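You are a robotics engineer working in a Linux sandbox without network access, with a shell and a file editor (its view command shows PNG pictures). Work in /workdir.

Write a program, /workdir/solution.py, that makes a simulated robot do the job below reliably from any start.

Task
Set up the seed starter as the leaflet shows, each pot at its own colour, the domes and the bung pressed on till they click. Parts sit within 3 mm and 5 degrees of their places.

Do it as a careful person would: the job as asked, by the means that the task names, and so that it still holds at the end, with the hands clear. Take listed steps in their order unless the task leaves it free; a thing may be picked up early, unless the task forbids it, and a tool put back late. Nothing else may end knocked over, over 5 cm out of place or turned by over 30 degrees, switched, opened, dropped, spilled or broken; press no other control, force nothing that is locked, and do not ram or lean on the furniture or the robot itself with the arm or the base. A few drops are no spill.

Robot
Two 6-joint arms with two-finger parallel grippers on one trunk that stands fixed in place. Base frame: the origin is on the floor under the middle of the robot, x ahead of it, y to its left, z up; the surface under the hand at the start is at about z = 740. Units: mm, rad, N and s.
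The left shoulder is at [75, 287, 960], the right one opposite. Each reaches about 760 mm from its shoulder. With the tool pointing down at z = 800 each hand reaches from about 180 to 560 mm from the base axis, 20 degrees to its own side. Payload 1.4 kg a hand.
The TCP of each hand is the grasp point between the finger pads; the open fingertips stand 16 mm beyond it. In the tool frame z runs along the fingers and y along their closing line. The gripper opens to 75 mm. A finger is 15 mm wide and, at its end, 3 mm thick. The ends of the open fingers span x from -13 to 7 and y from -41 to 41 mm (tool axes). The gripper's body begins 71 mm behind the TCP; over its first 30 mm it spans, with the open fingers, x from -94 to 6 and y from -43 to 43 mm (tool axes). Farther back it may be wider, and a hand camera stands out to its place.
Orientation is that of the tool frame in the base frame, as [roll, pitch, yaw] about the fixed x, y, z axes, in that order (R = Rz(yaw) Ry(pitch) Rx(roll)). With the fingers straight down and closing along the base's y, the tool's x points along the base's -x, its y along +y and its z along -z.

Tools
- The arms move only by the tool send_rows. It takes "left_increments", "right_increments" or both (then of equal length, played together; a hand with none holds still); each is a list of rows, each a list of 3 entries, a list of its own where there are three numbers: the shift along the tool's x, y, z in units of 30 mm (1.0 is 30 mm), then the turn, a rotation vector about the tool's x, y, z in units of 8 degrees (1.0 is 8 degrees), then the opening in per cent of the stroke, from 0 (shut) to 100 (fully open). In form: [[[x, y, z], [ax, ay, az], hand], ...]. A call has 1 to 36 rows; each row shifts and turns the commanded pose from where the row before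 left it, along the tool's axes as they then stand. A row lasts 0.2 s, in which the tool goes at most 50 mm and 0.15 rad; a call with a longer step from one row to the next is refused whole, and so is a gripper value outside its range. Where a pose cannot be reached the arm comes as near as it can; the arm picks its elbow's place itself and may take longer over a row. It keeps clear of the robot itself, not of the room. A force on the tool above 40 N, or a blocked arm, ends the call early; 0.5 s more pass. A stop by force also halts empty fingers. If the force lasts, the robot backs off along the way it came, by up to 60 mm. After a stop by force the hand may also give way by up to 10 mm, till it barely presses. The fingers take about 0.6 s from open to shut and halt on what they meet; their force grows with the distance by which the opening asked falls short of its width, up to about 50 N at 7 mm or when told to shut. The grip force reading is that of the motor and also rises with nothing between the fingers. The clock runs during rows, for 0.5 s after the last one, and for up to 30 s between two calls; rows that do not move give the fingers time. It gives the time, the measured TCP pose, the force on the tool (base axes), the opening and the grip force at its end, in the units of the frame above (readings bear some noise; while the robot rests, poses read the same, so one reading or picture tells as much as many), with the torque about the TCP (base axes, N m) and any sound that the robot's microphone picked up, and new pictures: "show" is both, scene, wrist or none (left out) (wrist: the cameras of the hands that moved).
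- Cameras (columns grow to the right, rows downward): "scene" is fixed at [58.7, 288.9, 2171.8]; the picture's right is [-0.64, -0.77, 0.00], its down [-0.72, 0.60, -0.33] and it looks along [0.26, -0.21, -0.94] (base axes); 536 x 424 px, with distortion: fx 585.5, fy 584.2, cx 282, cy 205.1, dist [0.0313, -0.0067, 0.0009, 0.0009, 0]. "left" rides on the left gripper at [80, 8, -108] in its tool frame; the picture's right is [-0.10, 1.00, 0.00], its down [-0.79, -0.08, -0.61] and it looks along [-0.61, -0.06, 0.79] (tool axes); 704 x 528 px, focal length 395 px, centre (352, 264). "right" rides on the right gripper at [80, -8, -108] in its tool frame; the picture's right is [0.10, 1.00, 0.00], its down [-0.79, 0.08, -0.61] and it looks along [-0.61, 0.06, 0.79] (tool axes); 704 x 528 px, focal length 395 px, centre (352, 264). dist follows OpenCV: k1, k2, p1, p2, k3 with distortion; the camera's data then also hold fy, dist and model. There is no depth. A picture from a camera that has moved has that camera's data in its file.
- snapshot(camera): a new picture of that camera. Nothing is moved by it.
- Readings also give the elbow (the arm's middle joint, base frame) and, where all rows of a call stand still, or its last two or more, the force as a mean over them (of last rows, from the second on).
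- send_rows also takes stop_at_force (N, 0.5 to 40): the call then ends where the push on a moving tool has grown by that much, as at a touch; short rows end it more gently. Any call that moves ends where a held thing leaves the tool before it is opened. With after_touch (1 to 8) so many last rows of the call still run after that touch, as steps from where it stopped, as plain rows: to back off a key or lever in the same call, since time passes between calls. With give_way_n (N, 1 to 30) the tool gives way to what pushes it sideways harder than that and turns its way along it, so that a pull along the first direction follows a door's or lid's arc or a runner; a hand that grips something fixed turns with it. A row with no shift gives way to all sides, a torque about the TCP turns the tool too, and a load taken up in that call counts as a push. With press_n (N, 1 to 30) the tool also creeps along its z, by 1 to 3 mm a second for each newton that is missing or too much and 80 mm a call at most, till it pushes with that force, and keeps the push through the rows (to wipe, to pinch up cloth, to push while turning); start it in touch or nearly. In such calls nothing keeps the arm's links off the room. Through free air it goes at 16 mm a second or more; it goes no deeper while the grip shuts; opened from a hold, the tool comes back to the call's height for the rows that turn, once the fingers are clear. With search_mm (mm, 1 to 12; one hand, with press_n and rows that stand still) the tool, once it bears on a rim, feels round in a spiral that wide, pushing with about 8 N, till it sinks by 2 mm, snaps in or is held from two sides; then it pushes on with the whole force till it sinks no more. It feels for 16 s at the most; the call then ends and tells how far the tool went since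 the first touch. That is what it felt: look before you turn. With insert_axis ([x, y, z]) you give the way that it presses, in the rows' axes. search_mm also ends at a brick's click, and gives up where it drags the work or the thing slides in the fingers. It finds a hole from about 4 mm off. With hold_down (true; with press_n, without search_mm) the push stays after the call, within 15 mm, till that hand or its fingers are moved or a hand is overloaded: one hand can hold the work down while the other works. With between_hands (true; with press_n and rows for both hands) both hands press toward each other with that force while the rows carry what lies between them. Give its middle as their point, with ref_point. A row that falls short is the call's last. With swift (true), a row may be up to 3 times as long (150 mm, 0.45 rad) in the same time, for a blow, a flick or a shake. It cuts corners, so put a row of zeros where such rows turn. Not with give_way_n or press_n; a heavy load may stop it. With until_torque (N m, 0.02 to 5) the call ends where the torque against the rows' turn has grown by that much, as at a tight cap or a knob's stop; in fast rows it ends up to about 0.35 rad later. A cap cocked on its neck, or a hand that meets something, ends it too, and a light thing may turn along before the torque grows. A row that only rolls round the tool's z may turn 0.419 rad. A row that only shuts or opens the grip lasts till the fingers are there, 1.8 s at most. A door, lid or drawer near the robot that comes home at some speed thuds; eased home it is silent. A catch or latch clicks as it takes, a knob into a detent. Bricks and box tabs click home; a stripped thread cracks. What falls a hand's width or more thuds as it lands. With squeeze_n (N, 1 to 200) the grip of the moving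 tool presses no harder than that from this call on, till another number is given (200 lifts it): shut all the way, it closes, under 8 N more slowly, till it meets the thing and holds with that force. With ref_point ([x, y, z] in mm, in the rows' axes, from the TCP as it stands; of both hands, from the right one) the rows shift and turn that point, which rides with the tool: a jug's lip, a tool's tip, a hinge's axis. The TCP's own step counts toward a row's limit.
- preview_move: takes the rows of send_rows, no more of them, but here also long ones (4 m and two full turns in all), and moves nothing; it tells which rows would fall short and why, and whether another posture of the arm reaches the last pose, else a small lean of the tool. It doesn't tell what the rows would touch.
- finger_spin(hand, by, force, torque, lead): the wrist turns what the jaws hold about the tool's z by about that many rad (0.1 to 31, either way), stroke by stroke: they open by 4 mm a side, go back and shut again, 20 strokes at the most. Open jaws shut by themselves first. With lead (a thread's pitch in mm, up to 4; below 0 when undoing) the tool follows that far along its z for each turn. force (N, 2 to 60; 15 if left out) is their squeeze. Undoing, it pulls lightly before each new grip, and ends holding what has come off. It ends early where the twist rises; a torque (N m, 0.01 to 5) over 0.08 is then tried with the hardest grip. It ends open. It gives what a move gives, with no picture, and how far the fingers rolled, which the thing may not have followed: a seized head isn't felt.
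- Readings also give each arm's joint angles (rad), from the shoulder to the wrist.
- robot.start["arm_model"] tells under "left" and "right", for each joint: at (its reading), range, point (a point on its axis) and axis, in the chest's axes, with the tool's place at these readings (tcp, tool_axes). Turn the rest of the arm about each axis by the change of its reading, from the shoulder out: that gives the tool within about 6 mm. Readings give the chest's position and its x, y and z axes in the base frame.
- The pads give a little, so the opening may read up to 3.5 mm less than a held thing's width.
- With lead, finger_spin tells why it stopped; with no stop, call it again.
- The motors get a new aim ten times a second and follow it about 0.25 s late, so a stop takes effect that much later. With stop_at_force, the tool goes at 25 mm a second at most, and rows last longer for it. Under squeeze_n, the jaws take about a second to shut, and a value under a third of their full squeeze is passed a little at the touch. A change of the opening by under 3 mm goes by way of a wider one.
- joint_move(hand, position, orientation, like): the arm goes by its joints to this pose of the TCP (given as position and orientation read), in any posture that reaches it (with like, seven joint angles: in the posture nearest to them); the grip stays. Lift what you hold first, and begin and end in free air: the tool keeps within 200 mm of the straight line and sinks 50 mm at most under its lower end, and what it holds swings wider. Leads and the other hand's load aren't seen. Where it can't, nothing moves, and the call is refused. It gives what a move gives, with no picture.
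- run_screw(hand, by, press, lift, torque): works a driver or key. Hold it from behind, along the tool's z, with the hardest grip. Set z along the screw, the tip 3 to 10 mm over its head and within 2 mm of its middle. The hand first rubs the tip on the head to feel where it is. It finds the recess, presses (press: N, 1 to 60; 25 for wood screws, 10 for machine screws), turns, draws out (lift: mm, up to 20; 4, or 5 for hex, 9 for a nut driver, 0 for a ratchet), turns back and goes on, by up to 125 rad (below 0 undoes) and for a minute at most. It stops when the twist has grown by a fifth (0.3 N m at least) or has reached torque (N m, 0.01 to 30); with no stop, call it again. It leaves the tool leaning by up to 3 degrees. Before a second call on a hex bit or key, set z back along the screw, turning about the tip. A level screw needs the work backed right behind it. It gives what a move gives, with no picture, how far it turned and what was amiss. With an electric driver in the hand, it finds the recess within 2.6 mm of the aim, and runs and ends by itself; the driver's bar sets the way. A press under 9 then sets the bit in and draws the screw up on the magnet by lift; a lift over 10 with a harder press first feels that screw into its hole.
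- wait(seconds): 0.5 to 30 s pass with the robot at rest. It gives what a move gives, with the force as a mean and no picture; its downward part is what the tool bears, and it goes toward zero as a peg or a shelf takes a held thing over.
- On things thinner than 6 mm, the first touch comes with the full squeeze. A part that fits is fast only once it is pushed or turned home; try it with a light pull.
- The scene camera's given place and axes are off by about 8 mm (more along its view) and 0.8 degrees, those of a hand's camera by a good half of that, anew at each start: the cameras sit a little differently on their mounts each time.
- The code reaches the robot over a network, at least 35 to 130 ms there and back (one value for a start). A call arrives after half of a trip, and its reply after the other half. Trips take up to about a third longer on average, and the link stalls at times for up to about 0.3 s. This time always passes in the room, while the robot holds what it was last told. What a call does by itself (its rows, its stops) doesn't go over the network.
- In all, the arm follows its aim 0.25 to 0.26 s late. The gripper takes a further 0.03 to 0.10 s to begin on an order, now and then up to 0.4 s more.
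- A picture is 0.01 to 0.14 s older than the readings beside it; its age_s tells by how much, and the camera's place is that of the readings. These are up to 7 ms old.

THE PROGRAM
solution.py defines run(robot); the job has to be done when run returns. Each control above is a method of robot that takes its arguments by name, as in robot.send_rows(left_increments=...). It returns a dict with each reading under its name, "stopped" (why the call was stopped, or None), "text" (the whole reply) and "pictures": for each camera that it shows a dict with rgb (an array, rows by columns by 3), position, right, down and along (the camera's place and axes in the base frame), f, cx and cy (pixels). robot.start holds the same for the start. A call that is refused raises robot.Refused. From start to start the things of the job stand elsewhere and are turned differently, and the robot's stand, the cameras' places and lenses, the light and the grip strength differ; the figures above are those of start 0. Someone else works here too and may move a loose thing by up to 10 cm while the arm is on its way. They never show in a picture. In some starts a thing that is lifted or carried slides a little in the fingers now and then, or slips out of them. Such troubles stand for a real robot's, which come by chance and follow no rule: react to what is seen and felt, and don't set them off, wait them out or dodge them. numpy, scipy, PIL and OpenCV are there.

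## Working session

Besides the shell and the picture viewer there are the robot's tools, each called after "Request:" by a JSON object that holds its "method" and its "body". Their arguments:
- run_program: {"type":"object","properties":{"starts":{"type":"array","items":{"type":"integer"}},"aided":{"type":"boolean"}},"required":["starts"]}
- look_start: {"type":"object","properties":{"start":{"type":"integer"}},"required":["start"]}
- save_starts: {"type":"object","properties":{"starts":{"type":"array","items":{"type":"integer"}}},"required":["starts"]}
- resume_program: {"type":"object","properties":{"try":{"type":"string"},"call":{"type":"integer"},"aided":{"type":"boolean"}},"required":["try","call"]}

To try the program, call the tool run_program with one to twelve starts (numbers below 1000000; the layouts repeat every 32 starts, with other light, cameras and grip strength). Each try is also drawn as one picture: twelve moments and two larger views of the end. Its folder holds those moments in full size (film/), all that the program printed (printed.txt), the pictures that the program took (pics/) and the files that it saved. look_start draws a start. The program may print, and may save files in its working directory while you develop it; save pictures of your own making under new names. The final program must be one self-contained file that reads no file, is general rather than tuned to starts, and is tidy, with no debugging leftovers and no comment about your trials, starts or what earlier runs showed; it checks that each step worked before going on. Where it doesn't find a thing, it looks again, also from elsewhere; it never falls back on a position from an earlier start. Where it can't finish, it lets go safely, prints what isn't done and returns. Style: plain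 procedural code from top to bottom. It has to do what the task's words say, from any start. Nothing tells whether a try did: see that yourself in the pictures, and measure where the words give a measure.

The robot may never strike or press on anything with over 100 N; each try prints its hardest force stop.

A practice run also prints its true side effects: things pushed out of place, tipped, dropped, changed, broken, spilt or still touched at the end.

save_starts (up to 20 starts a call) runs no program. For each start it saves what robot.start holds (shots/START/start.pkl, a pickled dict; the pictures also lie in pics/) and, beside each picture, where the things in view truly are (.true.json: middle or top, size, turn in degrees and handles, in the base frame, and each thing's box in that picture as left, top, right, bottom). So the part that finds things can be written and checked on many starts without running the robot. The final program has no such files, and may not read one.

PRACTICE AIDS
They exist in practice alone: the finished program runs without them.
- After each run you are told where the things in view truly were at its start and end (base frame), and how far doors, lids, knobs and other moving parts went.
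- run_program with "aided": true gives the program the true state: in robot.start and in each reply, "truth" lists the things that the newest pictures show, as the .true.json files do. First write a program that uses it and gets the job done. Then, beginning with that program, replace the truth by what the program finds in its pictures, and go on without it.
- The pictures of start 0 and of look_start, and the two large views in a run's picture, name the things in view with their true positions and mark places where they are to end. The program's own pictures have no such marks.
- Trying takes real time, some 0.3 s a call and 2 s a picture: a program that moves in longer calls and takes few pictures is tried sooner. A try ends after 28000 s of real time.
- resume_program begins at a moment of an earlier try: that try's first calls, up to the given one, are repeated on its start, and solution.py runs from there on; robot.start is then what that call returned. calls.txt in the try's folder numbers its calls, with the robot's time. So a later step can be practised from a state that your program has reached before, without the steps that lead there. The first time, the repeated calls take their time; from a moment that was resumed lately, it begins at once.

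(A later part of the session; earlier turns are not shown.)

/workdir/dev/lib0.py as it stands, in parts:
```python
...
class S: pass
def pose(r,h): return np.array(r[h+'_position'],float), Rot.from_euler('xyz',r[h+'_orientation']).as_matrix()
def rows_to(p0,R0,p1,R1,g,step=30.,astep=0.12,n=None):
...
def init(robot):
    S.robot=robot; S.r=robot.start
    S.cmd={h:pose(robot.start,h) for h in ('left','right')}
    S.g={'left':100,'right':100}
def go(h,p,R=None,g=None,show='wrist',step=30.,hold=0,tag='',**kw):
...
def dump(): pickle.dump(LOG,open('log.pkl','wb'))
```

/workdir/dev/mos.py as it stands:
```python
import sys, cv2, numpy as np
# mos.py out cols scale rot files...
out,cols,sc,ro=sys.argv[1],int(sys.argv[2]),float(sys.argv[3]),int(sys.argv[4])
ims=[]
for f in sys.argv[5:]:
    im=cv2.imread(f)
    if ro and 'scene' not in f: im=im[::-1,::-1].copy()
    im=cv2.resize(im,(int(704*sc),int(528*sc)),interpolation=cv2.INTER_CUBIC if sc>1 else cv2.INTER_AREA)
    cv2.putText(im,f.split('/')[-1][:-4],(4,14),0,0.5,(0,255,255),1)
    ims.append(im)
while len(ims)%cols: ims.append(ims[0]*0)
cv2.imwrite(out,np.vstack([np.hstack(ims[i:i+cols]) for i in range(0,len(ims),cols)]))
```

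View /workdir/dev/m.png

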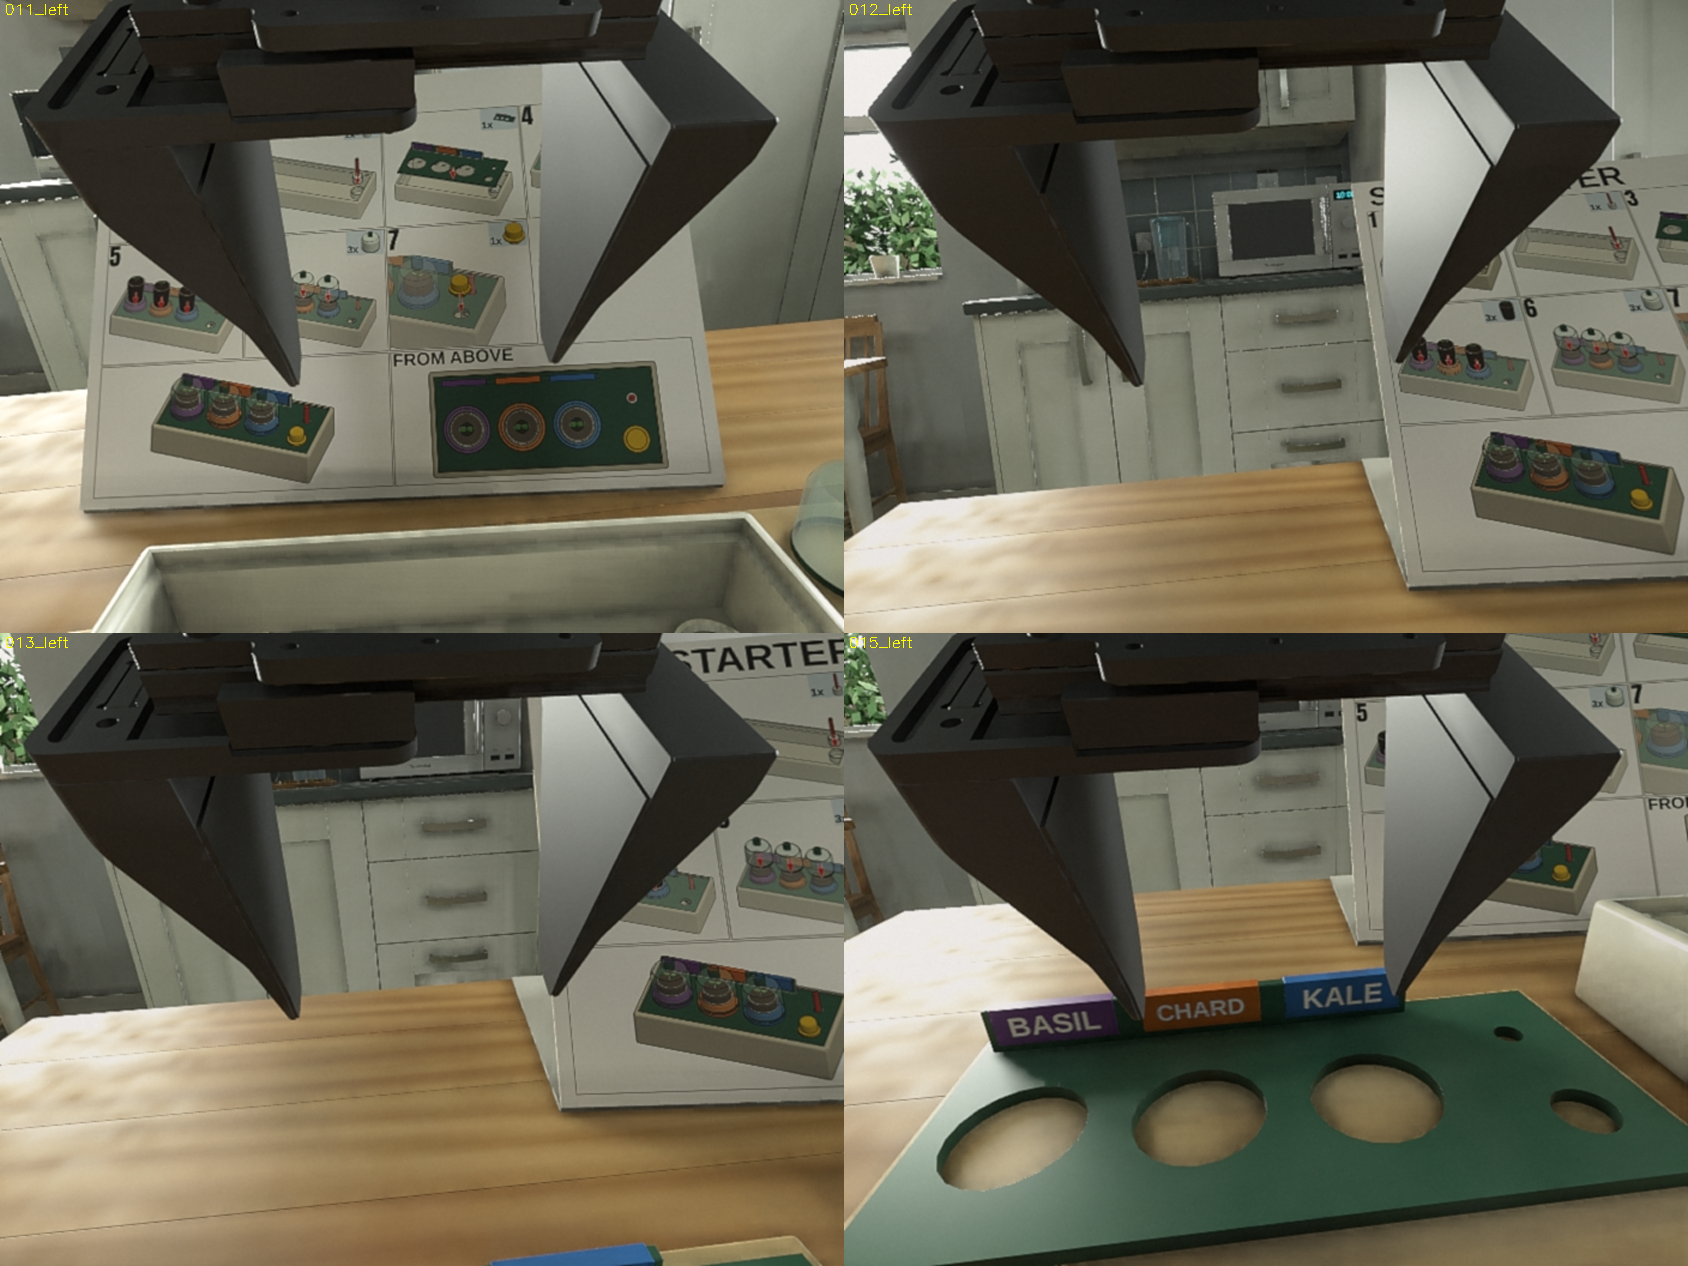

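View /workdir/dev/m2.png

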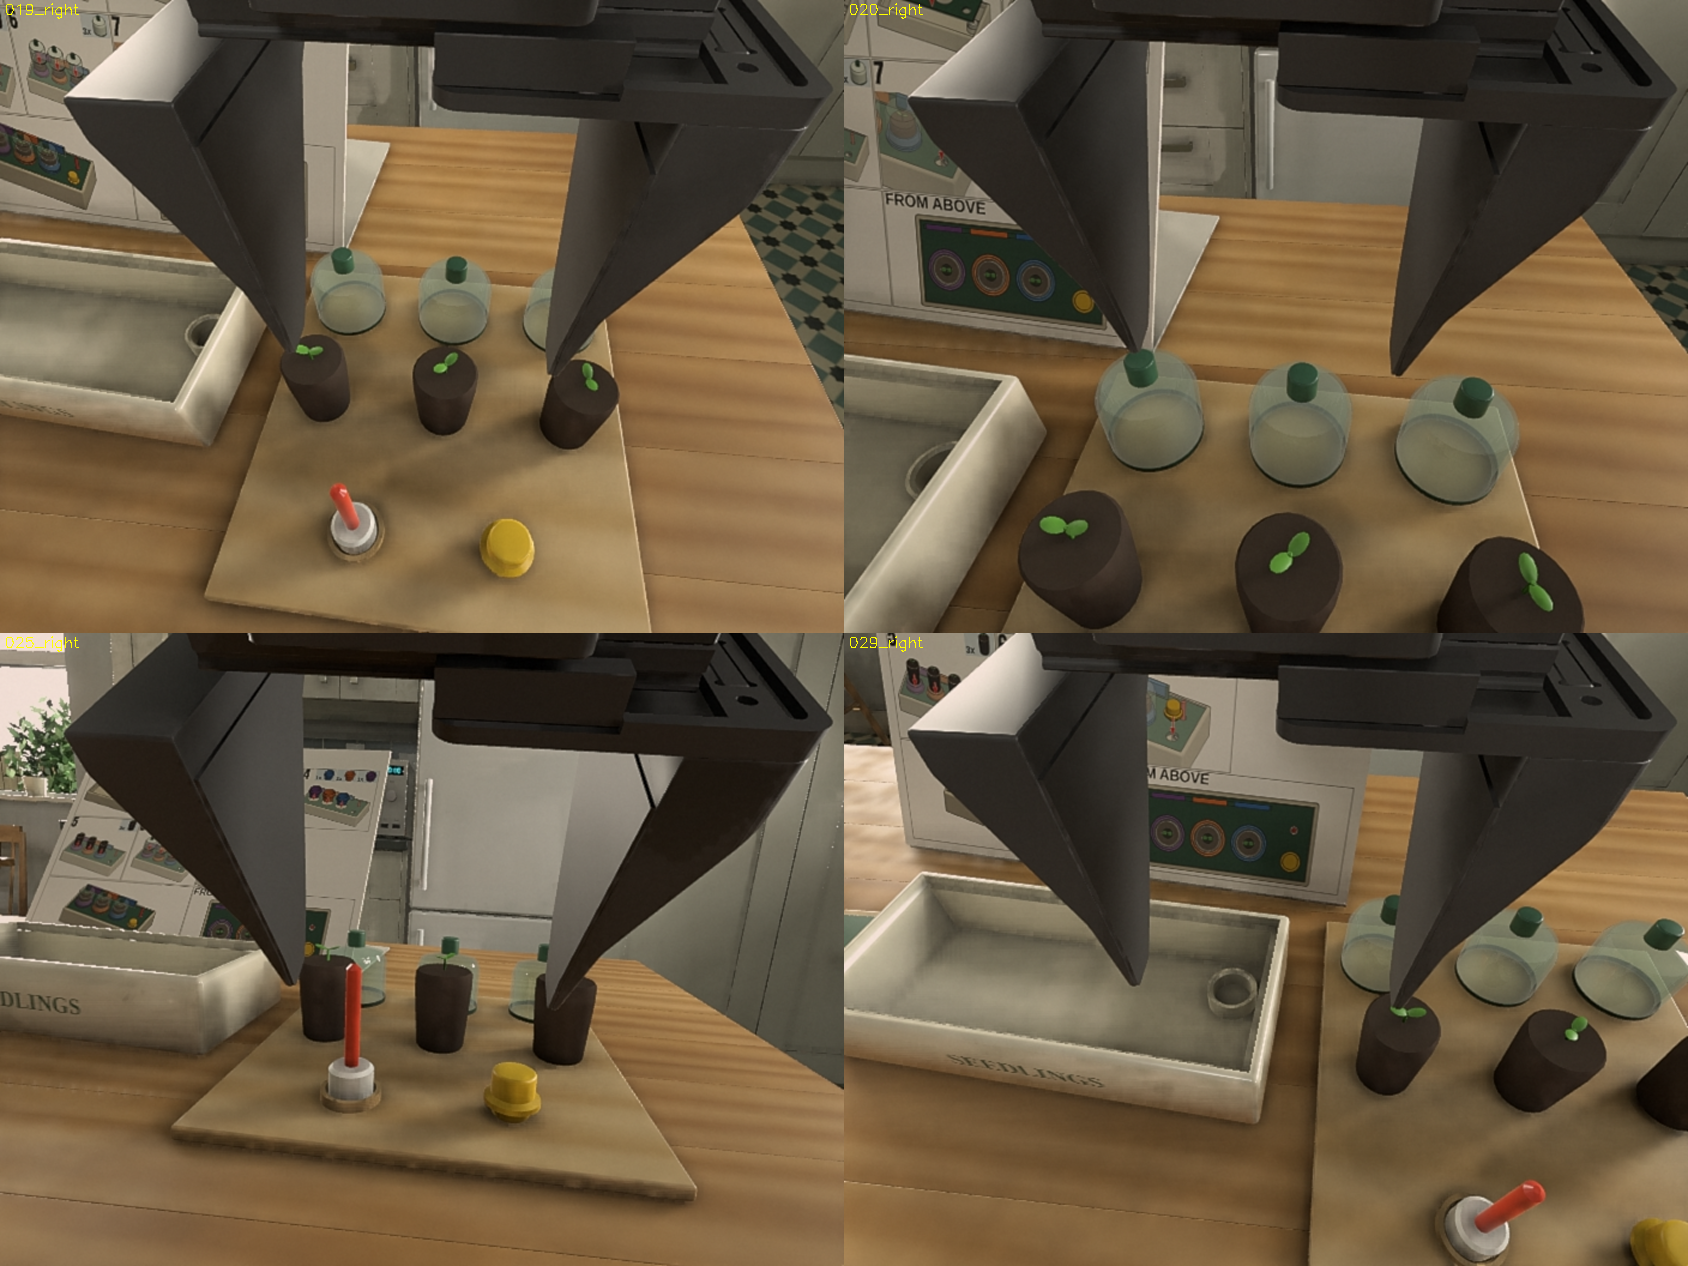

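```bash
cd /workdir; cat > dev/kin.py <<'E'
import numpy as np
from scipy.spatial.transform import Rotation as Rot
JO=[0,1,3,4,5,6]
def rv(v): return Rot.from_rotvec(v).as_matrix()
def logr(R): return Rot.from_matrix(R).as_rotvec()
def arm_of(start,h):
    m=start['arm_model'][h]
    ax=np.array(m['axis'])[JO]; ax/=np.linalg.norm(ax,axis=1)[:,None]
    u,_,vt=np.linalg.svd(np.array(m['tool_axes']).T)
    c=np.array([0,0,960.])
    return dict(at=np.array(m['at'])[JO],lim=np.array(m['range'])[JO],pt=np.array(m['point'])[JO]+c,ax=ax,tcp=np.array(m['tcp'])+c,R=u@vt)
def fk(a,q):
    R=np.eye(3);t=np.zeros(3);P=[];A=[]
    for i in range(6):
        P.append(R@a['pt'][i]+t);A.append(R@a['ax'][i])
        Ri=rv(a['ax'][i]*(q[i]-a['at'][i]))
        t=t+R@(a['pt'][i]-Ri@a['pt'][i]);R=R@Ri
    p=R@a['tcp']+t;P=np.array(P);A=np.array(A)
    return p,R@a['R'],np.vstack([np.cross(A,p-P).T,A.T])
def ik(a,p,R,q):
    q=np.array(q,float);W=np.array([1,1,1,300,300,300.])
    for _ in range(60):
        pp,RR,J=fk(a,q)
        e=np.r_[p-pp,logr(R@RR.T)]*W
        if np.linalg.norm(e)<0.01: break
        J=J*W[:,None]
        d=np.linalg.solve(J.T@J+4*np.eye(6),J.T@e)
        q=np.clip(q+d*min(1,0.3/np.abs(d).max()),a['lim'][:,0],a['lim'][:,1])
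    return q,np.linalg.norm(e)
DOWN=np.diag([-1.,1.,-1.])
def rot(axis,deg): return Rot.from_euler(axis,deg,degrees=True).as_matrix()
def ori(yaw,tilt): return rot('z',yaw)@rot('y',-tilt)@DOWN
E
cat > dev/t1.py <<'E'
import pickle,sys; sys.path.insert(0,'dev')
from kin import *
np.set_printoptions(precision=3,suppress=True,linewidth=160)
st=pickle.load(open('shots/0/start.pkl','rb')); L=pickle.load(open('runs/004_start0/log.pkl','rb'))
A={h:arm_of(st,h) for h in ('left','right')}
for l in L:
    h=l['h'];r=l['r'];q=np.array(r[h+'_joint angles'])[JO]
    p,R,J=fk(A[h],q)
    qc,e=ik(A[h],*l['cmd'],q)
    tau=J.T@np.r_[np.array(r[h+'_force'])/1000,r[h+'_wrist_torque']]
    print(h[0],q,(p-r[h+'_position']).round(1),'dq',((q-qc)*1000).round(0),round(e,1),'tau',tau.round(2))
    if 'short' in r['text'] or r['stopped']: print('    ',r['text'].split('time_s')[0][:600], r['text'].split('chest axes')[1][60:])
for h,pts in (('right',[(560,-45,820),(580,-45,860),(550,25,850),(550,90,850),(530,155,850),(555,160,850),(555,160,890),(623,-145,800)]),('left',[(585,375,765),(590,375,860),(550,60,810),(550,60,860),(550,25,850),(550,155,850)])):
    for p in pts:
        p=np.array(p,float); a=A[h]; yaw=np.degrees(np.arctan2(*(p-a['pt'][0])[1::-1]))
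        out=[]
        for yw in (yaw,0):
          for t in range(0,80,2):
            q,e=ik(a,p,ori(yw,t),[np.radians(yaw)*a['ax'][0][2],.8,.8,1,1.57,0])
            if e<.1 and q[2]>0.45: out.append((round(yw),t,q.round(2)));break
        print(h,p,out)
E
python3 dev/t1.py
```

```text
l [ 0.997 -0.072  1.92   0.815  2.199  0.831] [0.2 0.2 0.6] dq [ -5.  12. -12.  15. -10.  -4.] 0.0 tau [ 0.13  0.05 -0.49 -0.4  -0.07 -0.  ]
l [0.599 0.398 1.484 0.578 1.988 0.452] [-0.5 -0.3 -0.3] dq [  3. -25.  36.  -2.   9.   4.] 0.0 tau [-0.31  1.18  2.24  1.47  0.13 -0.09]
l [0.307 0.532 1.417 0.356 1.812 0.206] [0.4 0.1 0.4] dq [ -1. -16.  11.  17.   7.   5.] 0.0 tau [ 0.42  0.34  1.15  0.89 -0.05  0.02]
l [0.494 0.712 1.114 0.496 1.936 0.33 ] [-0.1  0.3  0.3] dq [ -5. -19.  15.  -7. -10.  -7.] 0.0 tau [-0.44  1.38  2.6   1.91  0.18 -0.16]
l [0.572 1.028 0.613 0.703 1.991 0.391] [ 0.1 -0.  -0.4] dq [ -5. -21.  15.  -7. -11.  -5.] 0.0 tau [-0.14  1.49  2.17  1.97  0.12 -0.2 ]
l [0.321 0.853 1.075 0.557 1.785 0.251] [-0.1  0.   0.3] dq [ 3. 20.  1. -5. 12.  4.] 0.0 tau [ 0.21 -0.45 -1.79 -1.59 -0.1   0.18]
l [0.506 1.262 0.293 0.995 1.878 0.394] [0.1 0.1 0. ] dq [-46.  35. -42.  37. -37. -47.] 18.4 tau [ 0.03 -0.23 -0.2  -0.16 -0.06 -0.05]
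      
l [0.461 1.166 0.363 1.159 1.796 0.398] [-0.3 -0.4 -0.7] dq [   1.   40.    0. -178.   73.  -38.] 22.6 tau [ 0.41 -0.07  0.31  0.59 -0.1  -0.02]
      
l [0.459 1.168 0.328 1.189 1.792 0.403] [-0.1  0.2 -0.2] dq [  15.  -23.   -7. -227.  221.  -42.] 71.6 tau [ 0.2   0.16  0.37  0.52 -0.01 -0.04]
      
l [-0.14   0.559  1.503  0.3    1.475 -0.087] [-0.2  0.1 -0.2] dq [ -17. -253.  580. -760.  -54.   29.] 0.0 tau [0.05 1.16 0.59 0.12 0.07 0.04]
l [-0.126  0.97   0.833  0.829  1.504 -0.103] [-0.1  0.   0.2] dq [ -12. -271.  436. -626.  -67.   11.] 41.9 tau [-0.14 -0.64 -0.44 -0.14 -0.    0.01]
l [-0.141  0.679  1.602  0.393  1.501 -0.12 ] [ 0.1 -0.6 -0.1] dq [  -1.   -6.  178. -639.  -70.   20.] 0.0 tau [-0.03 -0.43 -1.64 -1.16 -0.01  0.02]
l [-0.197  0.693  2.417 -1.065  1.405 -0.096] [-0.1  0.2 -0.1] dq [  51.  602. -219. -797.   -7.   95.] 0.0 tau [ 0.46 -0.22  0.69  0.36 -0.14  0.05]
      , 1.0]]
stops so far: 1, the hardest at 40 N
stopped in row 6 (left hand): the force on the tool passed its limit at 40 N (the readings are from after the stop); the commanded pose is now the measured one
l [-0.323  0.173  2.107  0.497  1.445 -0.297] [-0.1 -0.3  0.2] dq [  15.   56.  286. -707. -126.   41.] 0.0 tau [ 0.06  0.39 -0.24 -0.45 -0.1  -0.02]
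r [0.161 0.677 1.025 1.428 1.566 0.154] [-0.3 -0.3 -0.2] dq [  1. -17.  16. -11.  -5.  -6.] 0.0 tau [-0.25  1.    1.96  1.44  0.11 -0.09]
r [0.141 1.161 0.309 1.494 1.587 0.145] [ 0.  -0.4  0.3] dq [  6. -25.  26.  -5.  -7.  12.] 27.4 tau [-0.04  0.19  0.47  0.69 -0.06  0.01]
      so far: 1, the hardest at 40 N
r [0.138 1.201 0.229 1.501 1.588 0.138] [-0.  -0.2 -0.5] dq [ 12. -71.  -0. 212. -26.  20.] 25.8 tau [ 0.29 -0.29  0.06  0.4  -0.11  0.03]
      so far: 1, the hardest at 40 N
r [0.175 0.581 1.346 1.365 1.555 0.168] [ 0.  -0.1  0.3] dq [  15. -122.   74.  198.  -16.    8.] 0.0 tau [-0.57 -0.21 -1.53 -1.39  0.3  -0.03]
r [ 0.265 -0.087  2.185  0.689  1.662  0.243] [ 0.1 -0.1  0.1] dq [  32. -207.  -55.  419.  -25.   40.] 0.0 tau [-0.34 -0.37 -1.27 -0.77  0.19 -0.07]
r [ 0.349 -0.283  2.674  0.068  1.792  0.265] [ 0.  -0.1 -0.2] dq [  66. -478.    1.  648.    6.   80.] 0.0 tau [-0.16 -0.38 -0.71 -0.27  0.13 -0.09]
r [ 0.264 -0.113  2.053  0.836  1.669  0.25 ] [-0.3  0.2 -0.2] dq [  31. -160.  -89.  396.  -18.   47.] 0.0 tau [ 0.01  0.31  1.13  0.68  0.01 -0.03]
r [0.471 0.974 0.55  1.515 1.62  0.463] [ 0.   0.2 -0.5] dq [   3. -369.  515.  -21.  -29.    1.] 49.0 tau [-0.51 -0.09 -0.33 -0.44  0.24 -0.05]
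      so far: 1, the hardest at 40 N
r [0.468 1.    0.555 1.52  1.602 0.463] [ 0.1  0.  -0.4] dq [  22. -447.  520.  -16.   31.   17.] 65.5 tau [ 0.28 -0.45 -0.65 -0.62 -0.12  0.08]
      so far: 1, the hardest at 40 N
right [560. -45. 820.] [(27, 20, array([0.47, 1.23, 0.54, 1.03, 1.57, 0.  ])), (0, 22, array([0.49, 1.19, 0.61, 1.  , 1.75, 0.46]))]
right [580. -45. 860.] [(26, 26, array([0.46, 1.17, 0.51, 1.01, 1.57, 0.  ])), (0, 28, array([0.49, 1.16, 0.53, 1.01, 1.79, 0.44]))]
right [550.  25. 850.] [(34, 28, array([0.59, 1.16, 0.58, 0.91, 1.57, 0.  ])), (0, 32, array([0.64, 1.15, 0.61, 0.92, 1.89, 0.56]))]
right [550.  90. 850.] [(39, 36, array([0.67, 1.24, 0.48, 0.8 , 1.57, 0.  ])), (0, 44, array([0.77, 1.23, 0.53, 0.77, 2.07, 0.6 ]))]
right [530. 155. 850.] [(44, 44, array([0.77, 1.21, 0.61, 0.56, 1.57, 0.  ])), (0, 58, array([0.91, 1.26, 0.59, 0.51, 2.31, 0.6 ]))]
right [555. 160. 850.] [(43, 48, array([0.75, 1.3 , 0.45, 0.55, 1.57, 0.  ])), (0, 64, array([0.9 , 1.34, 0.52, 0.38, 2.35, 0.51]))]
right [555. 160. 890.] [(43, 52, array([0.75, 1.15, 0.64, 0.44, 1.57, 0.  ])), (0, 66, array([0.91, 1.27, 0.52, 0.4 , 2.37, 0.48]))]
right [ 623. -145.  800.] [(15, 24, array([0.27, 1.3 , 0.49, 0.94, 1.57, 0.  ])), (0, 26, array([0.28, 1.23, 0.64, 0.84, 1.69, 0.26]))]
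left [585. 375. 765.] [(8, 12, array([-0.14,  1.28,  0.64,  1.01,  1.57,  0.  ])), (0, 12, array([-0.14,  1.28,  0.64,  1.01,  1.54, -0.14]))]
left [590. 375. 860.] [(8, 16, array([-0.14,  1.16,  0.5 ,  1.2 ,  1.57,  0.  ])), (0, 16, array([-0.14,  1.16,  0.5 ,  1.21,  1.53, -0.14]))]
left [550.  60. 810.] [(-26, 16, array([0.46, 1.24, 0.55, 1.08, 1.57, 0.  ])), (0, 16, array([0.46, 1.27, 0.48, 1.14, 1.69, 0.44]))]
left [550.  60. 860.] [(-26, 18, array([0.46, 1.19, 0.46, 1.19, 1.57, 0.  ])), (0, 20, array([0.47, 1.12, 0.58, 1.13, 1.73, 0.44]))]
left [550.  25. 850.] [(-29, 22, array([0.51, 1.15, 0.57, 1.04, 1.57, 0.  ])), (0, 24, array([0.54, 1.14, 0.59, 1.04, 1.78, 0.5 ]))]
left [550. 155. 850.] [(-16, 10, array([0.29, 1.16, 0.54, 1.27, 1.57, 0.  ])), (0, 10, array([0.28, 1.16, 0.54, 1.28, 1.62, 0.28]))]
```

```bash
cd /workdir; cat dev/kin.py dev/lib0.py > solution.py; cat >> solution.py <<'E'
def run(robot):
    init(robot)
    A={h:arm_of(robot.start,h) for h in ('left','right')}
    rng=np.random.default_rng(1)
    def safe(h,p,yaw,tilt,**kw):
        p=np.array(p,float)
        q,e=ik(A[h],p,ori(yaw,tilt),np.array(S.r[h+'_joint angles'])[JO])
        if e>.1 or q[2]<.4 or q[3]>1.5: print('skip',h,p,yaw,tilt,q.round(2),e); return
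        go(h,p,ori(yaw,tilt),hold=2,**kw)
    for a in [([400,60,950],-30,5),([480,60,880],-20,10),([530,20,860],-20,18),([500,120,860],0,10),([520,100,860],-70,14),([480,250,900],0,8),
              ([500,360,900],0,8),([540,360,830],5,10),([520,300,850],-30,10),([520,400,850],40,12),([450,360,850],0,0),([420,360,900],0,-10),([450,360,840],0,10),([400,360,840],0,30),([380,360,810],0,45),([390,360,790],0,53),([380,300,790],0,53),([380,330,900],0,20),([400,200,900],-20,20),([440,60,810],-20,50),([400,200,930],-20,20)]:
        safe('left',*a)
    base=np.array([520,120,900.])
    for i in range(40):
        sc=[30,10,4,2][i//10]
        base=base+rng.normal(size=3)*sc*.5
        base=np.clip(base,[470,60,870],[540,180,930])
        safe('left',base,-20,22,show=None,tag='id')
    safe('left',[300,400,950],0,0,show=None)
    for a in [([350,-300,950],0,0),([450,-230,930],10,5),([500,-230,890],10,10),([560,-230,880],10,22),([600,-230,870],10,30),([520,-200,880],-30,15),([440,-230,880],0,0),([430,-230,860],10,20),([400,-230,850],10,40),([380,-230,790],10,53),([390,-195,790],10,53),([390,-280,780],5,53),([390,-280,870],5,53),([480,-280,870],5,45),([560,-320,850],0,45),([480,-200,900],15,20),([540,-60,870],27,25),([500,-60,870],27,15),([530,30,890],35,32),([520,130,890],43,48)]:
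        safe('right',*a)
    base=np.array([520,130,890.])
    for i in range(40):
        sc=[30,10,4,2][i//10]
        base=base+rng.normal(size=3)*sc*.5
        base=np.clip(base,[480,80,870],[540,150,910])
        safe('right',base,43,50,show=None,tag='id')
    dump()
E
```

```text
(no output)
```

Request:
{"method": "run_program", "body": {"starts": [5]}}

```text
start 5: the program ran to its end; ended at 177 s after 121 calls; force stops 0; side effects: none; picture: runs/005_start5/film.png
truly, at the start (base frame, mm): seed starter trough middle [552.0, 67.0, 768.0], turned -92.0 degrees; water level float middle [450.0, -185.0, 787.0], turned -90.0 degrees; seed starter deck middle [592.0, 369.0, 762.0], turned -90.0 degrees; purple starter pot middle [468.0, 279.0, 772.0], turned -90.0 degrees; compost block middle [535.0, -145.0, 782.0], turned -90.0 degrees; orange starter pot middle [468.0, 459.0, 772.0], turned -90.0 degrees; compost block middle [535.0, -230.0, 782.0], turned -40.0 degrees; blue starter pot middle [468.0, 369.0, 772.0], turned -90.0 degrees; compost block middle [535.0, -315.0, 782.0], turned 10.0 degrees; seedling dome middle [623.0, -145.0, 780.0], turned -90.0 degrees; seedling dome middle [623.0, -230.0, 780.0], turned -90.0 degrees; seedling dome middle [623.0, -315.0, 780.0], turned -90.0 degrees; filler bung middle [450.0, -275.0, 761.0], turned -90.0 degrees; seed dome board middle [535.0, -230.0, 747.0], turned -90.0 degrees
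truly, at the end (base frame, mm): seed starter trough middle [552.0, 67.0, 768.0], turned -92.0 degrees; water level float middle [450.0, -185.0, 787.0], turned -90.0 degrees; seed starter deck middle [592.0, 369.0, 762.0], turned -90.0 degrees; purple starter pot middle [468.0, 279.0, 772.0], turned -90.0 degrees; compost block middle [535.0, -145.0, 782.0], turned -90.0 degrees; orange starter pot middle [468.0, 459.0, 772.0], turned -90.0 degrees; compost block middle [535.0, -230.0, 782.0], turned -40.0 degrees; blue starter pot middle [468.0, 369.0, 772.0], turned -90.0 degrees; compost block middle [535.0, -315.0, 782.0], turned 10.0 degrees; seedling dome middle [623.0, -145.0, 780.0], turned -90.0 degrees; seedling dome middle [623.0, -230.0, 780.0], turned -90.0 degrees; seedling dome middle [623.0, -315.0, 780.0], turned -90.0 degrees; filler bung middle [450.0, -275.0, 761.0], turned -90.0 degrees; seed pot board middle [540.0, 369.0, 744.0], turned -90.0 degrees; seed starter leaflet middle [791.0, 3.0, 873.0], turned -92.0 degrees; orange t-shirt middle [271.0, 611.0, 751.0], its own corners (two of the hem, then the upper outer ends) [[390.0, 635.0, 753.0], [388.0, 570.0, 749.0], [302.0, 541.0, 749.0], [303.0, 684.0, 751.0]], the middle of its top edge [396.0, 614.0, 748.0], 27% lying open
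 -0.6 -6. ] rerr [-0.1  0.3  0.3] F [3.8, 3.2, -1.1] open 74.9 0.0 None
id right t 154.6 cmd [509.2 142.7 876.9] err [ 1.7 -0.9 -4.2] rerr [-0.1  0.3  0.3] F [2.0, 1.9, -0.5] open 74.9 0.0 None
id right t 155.8 cmd [514.9 144.5 874.6] err [-0.4  0.3  7.5] rerr [ 0.6 -0.4  0.3] F [-3.8, -2.6, -0.4] open 74.9 0.0 None
id right t 156.9 cmd [513.4 144.6 871.5] err [ 0.9  0.5 10.3] rerr [ 0.6 -0.4  0.3] F [-1.6, -1.7, 0.7] open 74.9 0.0 None
id right t 158.1 cmd [513.7 143.7 874. ] err [0.9 1.1 7.9] rerr [ 0.6 -0.4  0.3] F [0.2, -0.4, 1.0] open 74.9 0.0 None
id right t 159.3 cmd [515.6 138.3 874.1] err [-1.1  2.4  2. ] rerr [0.1 0.1 0. ] F [0.8, 1.6, 1.3] open 74.9 0.0 None
id right t 160.5 cmd [512.4 140.5 874.4] err [0.5 0.4 0.2] rerr [-0.   0.2  0.2] F [2.4, 2.0, 0.3] open 74.9 0.0 None
id right t 161.7 cmd [513.5 138.4 878. ] err [-0.5  1.4 -4.1] rerr [-0.2  0.4  0. ] F [2.2, 1.5, 0.2] open 74.9 0.1 None
id right t 162.9 cmd [517.5 136.3 878.8] err [-3.5  1.9 -5.2] rerr [-0.3  0.4 -0.1] F [-2.6, -0.7, -0.5] open 74.9 0.1 None
id right t 164.1 cmd [516.2 136.2 876.3] err [-2.1  2.  -2.6] rerr [-0.2  0.4 -0.1] F [1.1, 1.6, 0.0] open 74.9 0.1 None
id right t 165.3 cmd [519.9 134.3 875.7] err [-2.9  1.2 -2.4] rerr [-0.2  0.3 -0.3] F [-1.4, -0.9, -1.0] open 74.9 0.1 None
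id right t 166.5 cmd [520.4 133.6 875.4] err [-2.7  1.  -1.9] rerr [-0.2  0.3 -0.3] F [-0.9, -0.7, -0.1] open 74.9 0.1 None
id right t 167.7 cmd [519.9 133.5 874.3] err [-2.1  1.2 -0.7] rerr [-0.2  0.3 -0.3] F [1.4, 1.7, 0.0] open 74.9 0.1 None
id right t 168.8 cmd [519.4 133.3 873.9] err [-1.5  1.3 -0.3] rerr [-0.2  0.3 -0.3] F [0.3, 1.1, 0.2] open 74.9 0.1 None
id right t 170.0 cmd [519.5 133.  874.7] err [-1.6  1.6 -1.1] rerr [-0.2  0.3 -0.3] F [0.3, 1.0, -0.1] open 74.9 0.1 None
id right t 171.2 cmd [519.2 132.9 874. ] err [-1.4  1.3 -1.2] rerr [-0.2  0.3 -0.3] F [2.0, 2.8, 0.1] open 74.9 0.1 None
id right t 172.4 cmd [518.6 131.6 874.5] err [-1.7  1.  -5.2] rerr [-0.5  0.6 -0.3] F [2.2, 2.0, 0.0] open 74.9 0.0 None
id right t 173.6 cmd [517.5 130.8 874.9] err [-2.1  0.4 -8.9] rerr [-0.8  0.9 -0.3] F [3.1, 4.2, 0.0] open 74.9 0.1 None
id right t 174.8 cmd [517.9 130.4 872.9] err [-2.7 -0.3 -8.8] rerr [-0.8  1.  -0.3] F [1.4, 2.2, 0.3] open 74.9 0.0 None
id right t 176.0 cmd [518.3 130.7 871.5] err [-3.  -0.6 -7.4] rerr [-0.8  1.  -0.3] F [1.8, 1.2, 0.6] open 74.9 0.1 None
id right t 177.2 cmd [519.1 130.  870.3] err [-2.3  0.1 -5.7] rerr [-0.6  0.8 -0.3] F [1.4, 2.4, 0.2] open 74.9 0.1 None
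```

```bash
cd /workdir; grep skip runs/005_start5/printed.txt; cat > dev/t2.py <<'E'
import pickle,sys; sys.path.insert(0,'dev')
from kin import *
import matplotlib; matplotlib.use('Agg'); import matplotlib.pyplot as plt
np.set_printoptions(precision=3,suppress=True,linewidth=160)
st=pickle.load(open('shots/5/start.pkl','rb')); L=pickle.load(open('runs/005_start5/log.pkl','rb'))
A={h:arm_of(st,h) for h in ('left','right')}
fig,ax=plt.subplots(6,2,figsize=(16,13))
for k,h in enumerate(A):
    Q=[];C=[];T=[]
    for l in L:
        if l['h']!=h: continue
        r=l['r'];q=np.array(r[h+'_joint angles'])[JO]
        q,e=ik(A[h],np.array(r[h+'_position']),Rot.from_euler('xyz',r[h+'_orientation']).as_matrix(),q)
        qc,e=ik(A[h],*l['cmd'],q)
        Q.append(q);C.append(qc);T.append(fk(A[h],q)[2].T@np.r_[np.array(r[h+'_force'])/1000,r[h+'_wrist_torque']])
    Q=np.array(Q);C=np.array(C);T=np.array(T)
    for j in range(6):
        dq=np.diff(Q[:,j],prepend=Q[0,j])*1000; e=(C-Q)[:,j]*1000
        ax[j,k].plot(e,'k.-',lw=.5)
        i=np.arange(len(e))
        ax[j,k].plot(i[dq>1.5],e[dq>1.5],'r^');ax[j,k].plot(i[dq<-1.5],e[dq<-1.5],'bv');ax[j,k].grid();ax[j,k].set_title(f'{h} {j}')
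plt.tight_layout();plt.savefig('dev/m.png',dpi=80)
E
python3 dev/t2.py
```

```text
skip left [530.  20. 860.] -20 18 [0.54 1.23 0.37 1.24 1.63 0.18] 0.00035916824818399293Traceback (most recent call last):
  File "/workdir/dev/t2.py", line 3, in <module>
    import matplotlib; matplotlib.use('Agg'); import matplotlib.pyplot as plt
    ^^^^^^^^^^^^^^^^^
ModuleNotFoundError: No module named 'matplotlib'
```

```bash
cd /workdir; pip list 2>/dev/null | head -30; cat > dev/t2.py <<'E'
import pickle,sys; sys.path.insert(0,'dev')
from kin import *
np.set_printoptions(precision=3,suppress=True,linewidth=160)
st=pickle.load(open('shots/5/start.pkl','rb')); L=pickle.load(open('runs/005_start5/log.pkl','rb'))
A={h:arm_of(st,h) for h in ('left','right')}
for k,h in enumerate(A):
    Q=[];C=[];T=[]
    for l in L:
        if l['h']!=h: continue
        r=l['r'];q=np.array(r[h+'_joint angles'])[JO]
        q,e=ik(A[h],np.array(r[h+'_position']),Rot.from_euler('xyz',r[h+'_orientation']).as_matrix(),q)
        qc,e=ik(A[h],*l['cmd'],q)
        Q.append(q);C.append(qc);T.append(fk(A[h],q)[2].T@np.r_[np.array(r[h+'_force'])/1000,r[h+'_wrist_torque']])
    Q=np.array(Q);C=np.array(C);T=np.array(T)
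    print(h)
    for j in range(6):
        dq=np.diff(Q[:,j],prepend=Q[0,j])*1000; e=(C-Q)[:,j]*1000
        f=lambda m:f'{e[m].mean():6.1f}+-{e[m].std():4.1f} n{m.sum():2d}' if m.any() else '-'
        print(j,'up big',f(dq>30),'small',f((dq>2)&(dq<=30)),'| down big',f(dq<-30),'small',f((dq<-2)&(dq>=-30)),'| stuck',e[abs(dq)<1].min().round(1),e[abs(dq)<1].max().round(1))
    if h=='right':
      for i in range(20,60): print(((Q[i]-Q[i-1])*1000).round(0).astype(int),((C[i]-Q[i])*1000).round(0).astype(int),T[i].round(2))
E
python3 dev/t2.py
```

```text
left
0 up big    4.4+- 1.3 n 7 small    3.7+- 1.8 n 9 | down big   -4.0+- 1.4 n10 small   -2.8+- 2.5 n12 | stuck -3.6 4.9
1 up big   12.8+- 2.9 n 9 small   14.9+- 2.1 n11 | down big  -13.4+- 9.6 n12 small  -15.4+-10.2 n 8 | stuck -6.9 22.3
2 up big    8.2+- 4.4 n16 small    5.8+- 1.0 n 4 | down big   -9.7+- 4.8 n13 small  -11.4+- 2.2 n 8 | stuck -22.0 12.3
3 up big   14.7+- 4.1 n 8 small   10.4+- 3.6 n 9 | down big   -8.5+-10.6 n11 small   -7.2+- 6.1 n13 | stuck -13.4 20.5
4 up big   11.2+- 1.3 n 5 small    8.1+- 3.0 n 7 | down big  -10.8+- 3.2 n 8 small   -2.2+- 8.2 n 6 | stuck -7.2 10.7
5 up big    6.7+- 2.0 n 9 small    4.6+- 2.1 n 8 | down big   -7.6+- 1.2 n 7 small   -5.8+- 2.3 n 9 | stuck -6.6 6.4
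right
0 up big    4.8+- 1.5 n 9 small    5.0+- 1.3 n12 | down big   -4.6+- 0.3 n 5 small   -5.5+- 1.2 n13 | stuck -5.1 5.2
1 up big   14.0+- 4.3 n12 small   14.6+- 9.3 n 8 | down big  -13.9+-14.0 n 8 small  -22.3+- 3.4 n 3 | stuck -21.1 17.7
2 up big    9.0+- 4.3 n12 small    9.5+- 2.1 n11 | down big  -12.4+- 5.7 n15 small   -6.5+- 4.6 n 6 | stuck -10.1 10.8
3 up big   12.8+- 6.7 n12 small    6.1+- 3.5 n 6 | down big  -10.2+- 4.4 n12 small   -9.9+- 5.9 n13 | stuck -17.6 4.9
4 up big    9.7+- 0.1 n 2 small    7.0+- 3.2 n14 | down big   -7.5+- 1.9 n 3 small   -3.9+- 5.4 n11 | stuck -8.4 10.0
5 up big    6.1+- 2.7 n 2 small    4.0+- 3.7 n12 | down big   -6.3+- 1.4 n 4 small   -6.0+- 4.3 n14 | stuck -7.8 5.6
[ -49    3  115 -139  -35  -34] [ -5  -6   8 -12  -9  -9] [ 0.21 -0.09 -0.56 -0.44 -0.04  0.01]
[  44  108 -232   95   24   21] [  4  19 -13  11   7   5] [ 0.01  0.39  1.13  0.96 -0.02  0.  ]
[ 30 -13  97 -30  22  19] [  4 -27   3 -13   8   5] [ 0.12  0.12 -0.78 -0.77 -0.07  0.01]
[  1 -63  66 -21   1   2] [  6 -19   8  -8  10   5] [ 0.17 -0.4  -1.11 -0.86 -0.09  0.01]
[ 15  -3  19 -10  11   8] [  4 -20   7 -11   9   5] [-0.03 -0.03 -0.86 -0.75 -0.   -0.  ]
[  9 -47 112 -61  10   8] [  5 -24  11 -14   8   4] [-0.59  0.08 -0.78 -0.66  0.14 -0.08]
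[-10 -53  95 -46  -3  -4] [ -7 -21   9 -11  -7  -7] [-0.09  0.1  -1.55 -1.23  0.01  0.02]
[ -33   24 -102   35  -22  -18] [-4 20 -8  8 -9 -8] [ 0.03 -0.01  0.92  0.76  0.04  0.01]
[-17  10 -13   8 -15 -13] [-6 16 -7  5 -8 -7] [ 0.34  0.24  0.8   0.59 -0.06  0.06]
[ -3  29 -54  24  -3  -2] [ -5  23 -18  11  -7  -6] [ 0.43  1.01  1.76  1.21 -0.09  0.03]
[ -9  11 -20   9  -4  -4] [ -5  17  -9   7 -10  -8] [ 0.54  0.79  1.28  0.86 -0.14  0.07]
[ 0 -1  8  5 -1  0] [ -2 -13   8   8  -6  -6] [-0.27 -0.54 -1.02 -0.75  0.08  0.01]
[  4  -1  47 -21   2   2] [  2 -21  10 -12  -1  -2] [-0.6   0.3  -0.81 -0.77  0.15 -0.06]
[ 3  0 -4  0  3  0] [  6  -7 -12   0   1   1] [ 0.19  0.42  0.53  0.31 -0.05  0.  ]
[ 5 -1  0  1 -3 -1] [  6 -18  -5   4   8   6] [-0.03  1.09  0.85  0.39 -0.03 -0.01]
[ 11   2 -80  32   8   7] [ 4 23 -9 13  7  5] [-0.02  0.14  1.02  0.85 -0.02 -0.04]
[2 0 7 0 1 1] [ 5 11  8  0  8  5] [ 0.13 -0.61 -0.73 -0.44 -0.05 -0.04]
[ 0  0  1 -1  0  0] [ 4 11  3  5  7  5] [-0.3  -0.64 -0.42 -0.18  0.07 -0.03]
[15  0 30 -7 12 10] [  5  -1   8 -11   8   5] [-0.3  -0.71 -0.99 -0.63  0.09 -0.06]
[11  1 -1  2  7  7] [  6 -18  13   0  11   6] [-0.21  0.23 -0.78 -0.77  0.04 -0.04]
[ 0  0  1 -1  0  0] [  5 -11   8  -2  10   5] [ 0.03  0.09 -0.45 -0.42 -0.04 -0.04]
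[  0  -1 -25   8   1   0] [  0  18 -11   5   5   2] [ 0.56  0.57  1.21  0.88 -0.16 -0.01]
[ 1  1  0 -1  1  0] [ 2 16  5 -8  7  3] [-0.03 -0.23  0.29  0.35 -0.02 -0.01]
[-1  0  0  0 -1 -1] [ 1 11  4 -2  6  2] [-0.24 -0.61 -0.37 -0.13  0.06 -0.05]
[-5  1 15 -3 -1  0] [-4 -2 11 -9 -1 -4] [ 0.36 -0.88 -0.87 -0.46 -0.09  0.04]
[2 0 4 0 0 0] [  1  -5  13 -11   5   1] [-0.17 -0.4  -0.83 -0.58  0.03  0.03]
[-1  0  2  2  1  1] [ -2 -12  10  -5   1  -2] [-0.29 -0.38 -0.76 -0.56  0.1  -0.04]
[-3  0  0  2 -1 -1] [-7 -6 -4  2 -5 -6] [ 0.82  0.52  0.78  0.53 -0.22  0.06]
[ 0 -1  3 -4  0  0] [-5 -7  7 -7 -3 -6] [ 0.22 -0.19 -0.49 -0.39 -0.07  0.05]
[-6  2 -1  0  0 -2] [-6 -1 -3 -3 -8 -9] [ 0.17  0.77  0.82  0.48 -0.02  0.03]
[-2 -1  1  0 -2 -1] [-6 -1 -2 -4 -8 -8] [0.01 0.2  0.36 0.27 0.   0.07]
[ 0  1 -1  1  0  0] [ -5  -2   6 -10  -8  -8] [ 0.17 -0.13 -0.47 -0.35 -0.03 -0.  ]
[0 0 0 0 0 0] [ -5  -4  11 -13  -7  -7] [ 0.32 -0.16 -0.28 -0.17 -0.06  0.06]
[0 0 0 0 0 0] [ -5  -6  11 -12  -7  -8] [ 0.32 -0.   -0.17 -0.14 -0.07  0.02]
[ 0 -1  5 -4  0  0] [ -4  -6  10 -11  -7  -7] [ 0.35 -0.3  -0.82 -0.6  -0.06  0.07]
[-1  1  9 -2 -1 -1] [ -4 -13  12 -12  -7  -7] [-0.08 -0.19 -0.66 -0.49  0.03  0.04]
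[ 0 -1 11 -3  0  0] [ -4 -19  12 -14  -6  -7] [ 0.57 -0.46 -1.28 -0.96 -0.14  0.04]
[-1 -1  8 -5 -1 -1] [ -4 -16   8 -15  -6  -7] [ 0.39 -0.37 -0.71 -0.48 -0.1   0.04]
[ 0  0 -1  0  0  0] [ -4 -13   7 -18  -6  -7] [-0.26 -0.54 -0.75 -0.47  0.1  -0.02]
[-2  1 -1 -5 -1 -1] [ -4 -12  10 -15  -6  -7] [ 0.48 -0.33 -0.71 -0.5  -0.11  0.03]
```

```bash
cd /workdir; P=runs/005_start5/pics; ls $P/*.png | xargs -n1 basename | tr '\n' ' '; python3 dev/mos.py dev/m.png 5 0.5 1 $(ls $P/*left.png | tail -n +2);  python3 dev/mos.py dev/m2.png 5 0.5 1 $(ls $P/*right.png | tail -n +2)
```

```text
000_left.png 000_right.png 000_scene.png 001_left.png 002_left.png 003_left.png 005_left.png 006_left.png 008_left.png 009_left.png 010_left.png 012_left.png 013_left.png 015_left.png 016_left.png 017_left.png 018_left.png 020_left.png 021_left.png 022_left.png 024_left.png 025_left.png 026_left.png 077_right.png 079_right.png 080_right.png 081_right.png 083_right.png 084_right.png 085_right.png 087_right.png 088_right.png 089_right.png 090_right.png 092_right.png 093_right.png 094_right.png 095_right.png 097_right.png 098_right.png 099_right.png 100_right.png 102_right.png 
```

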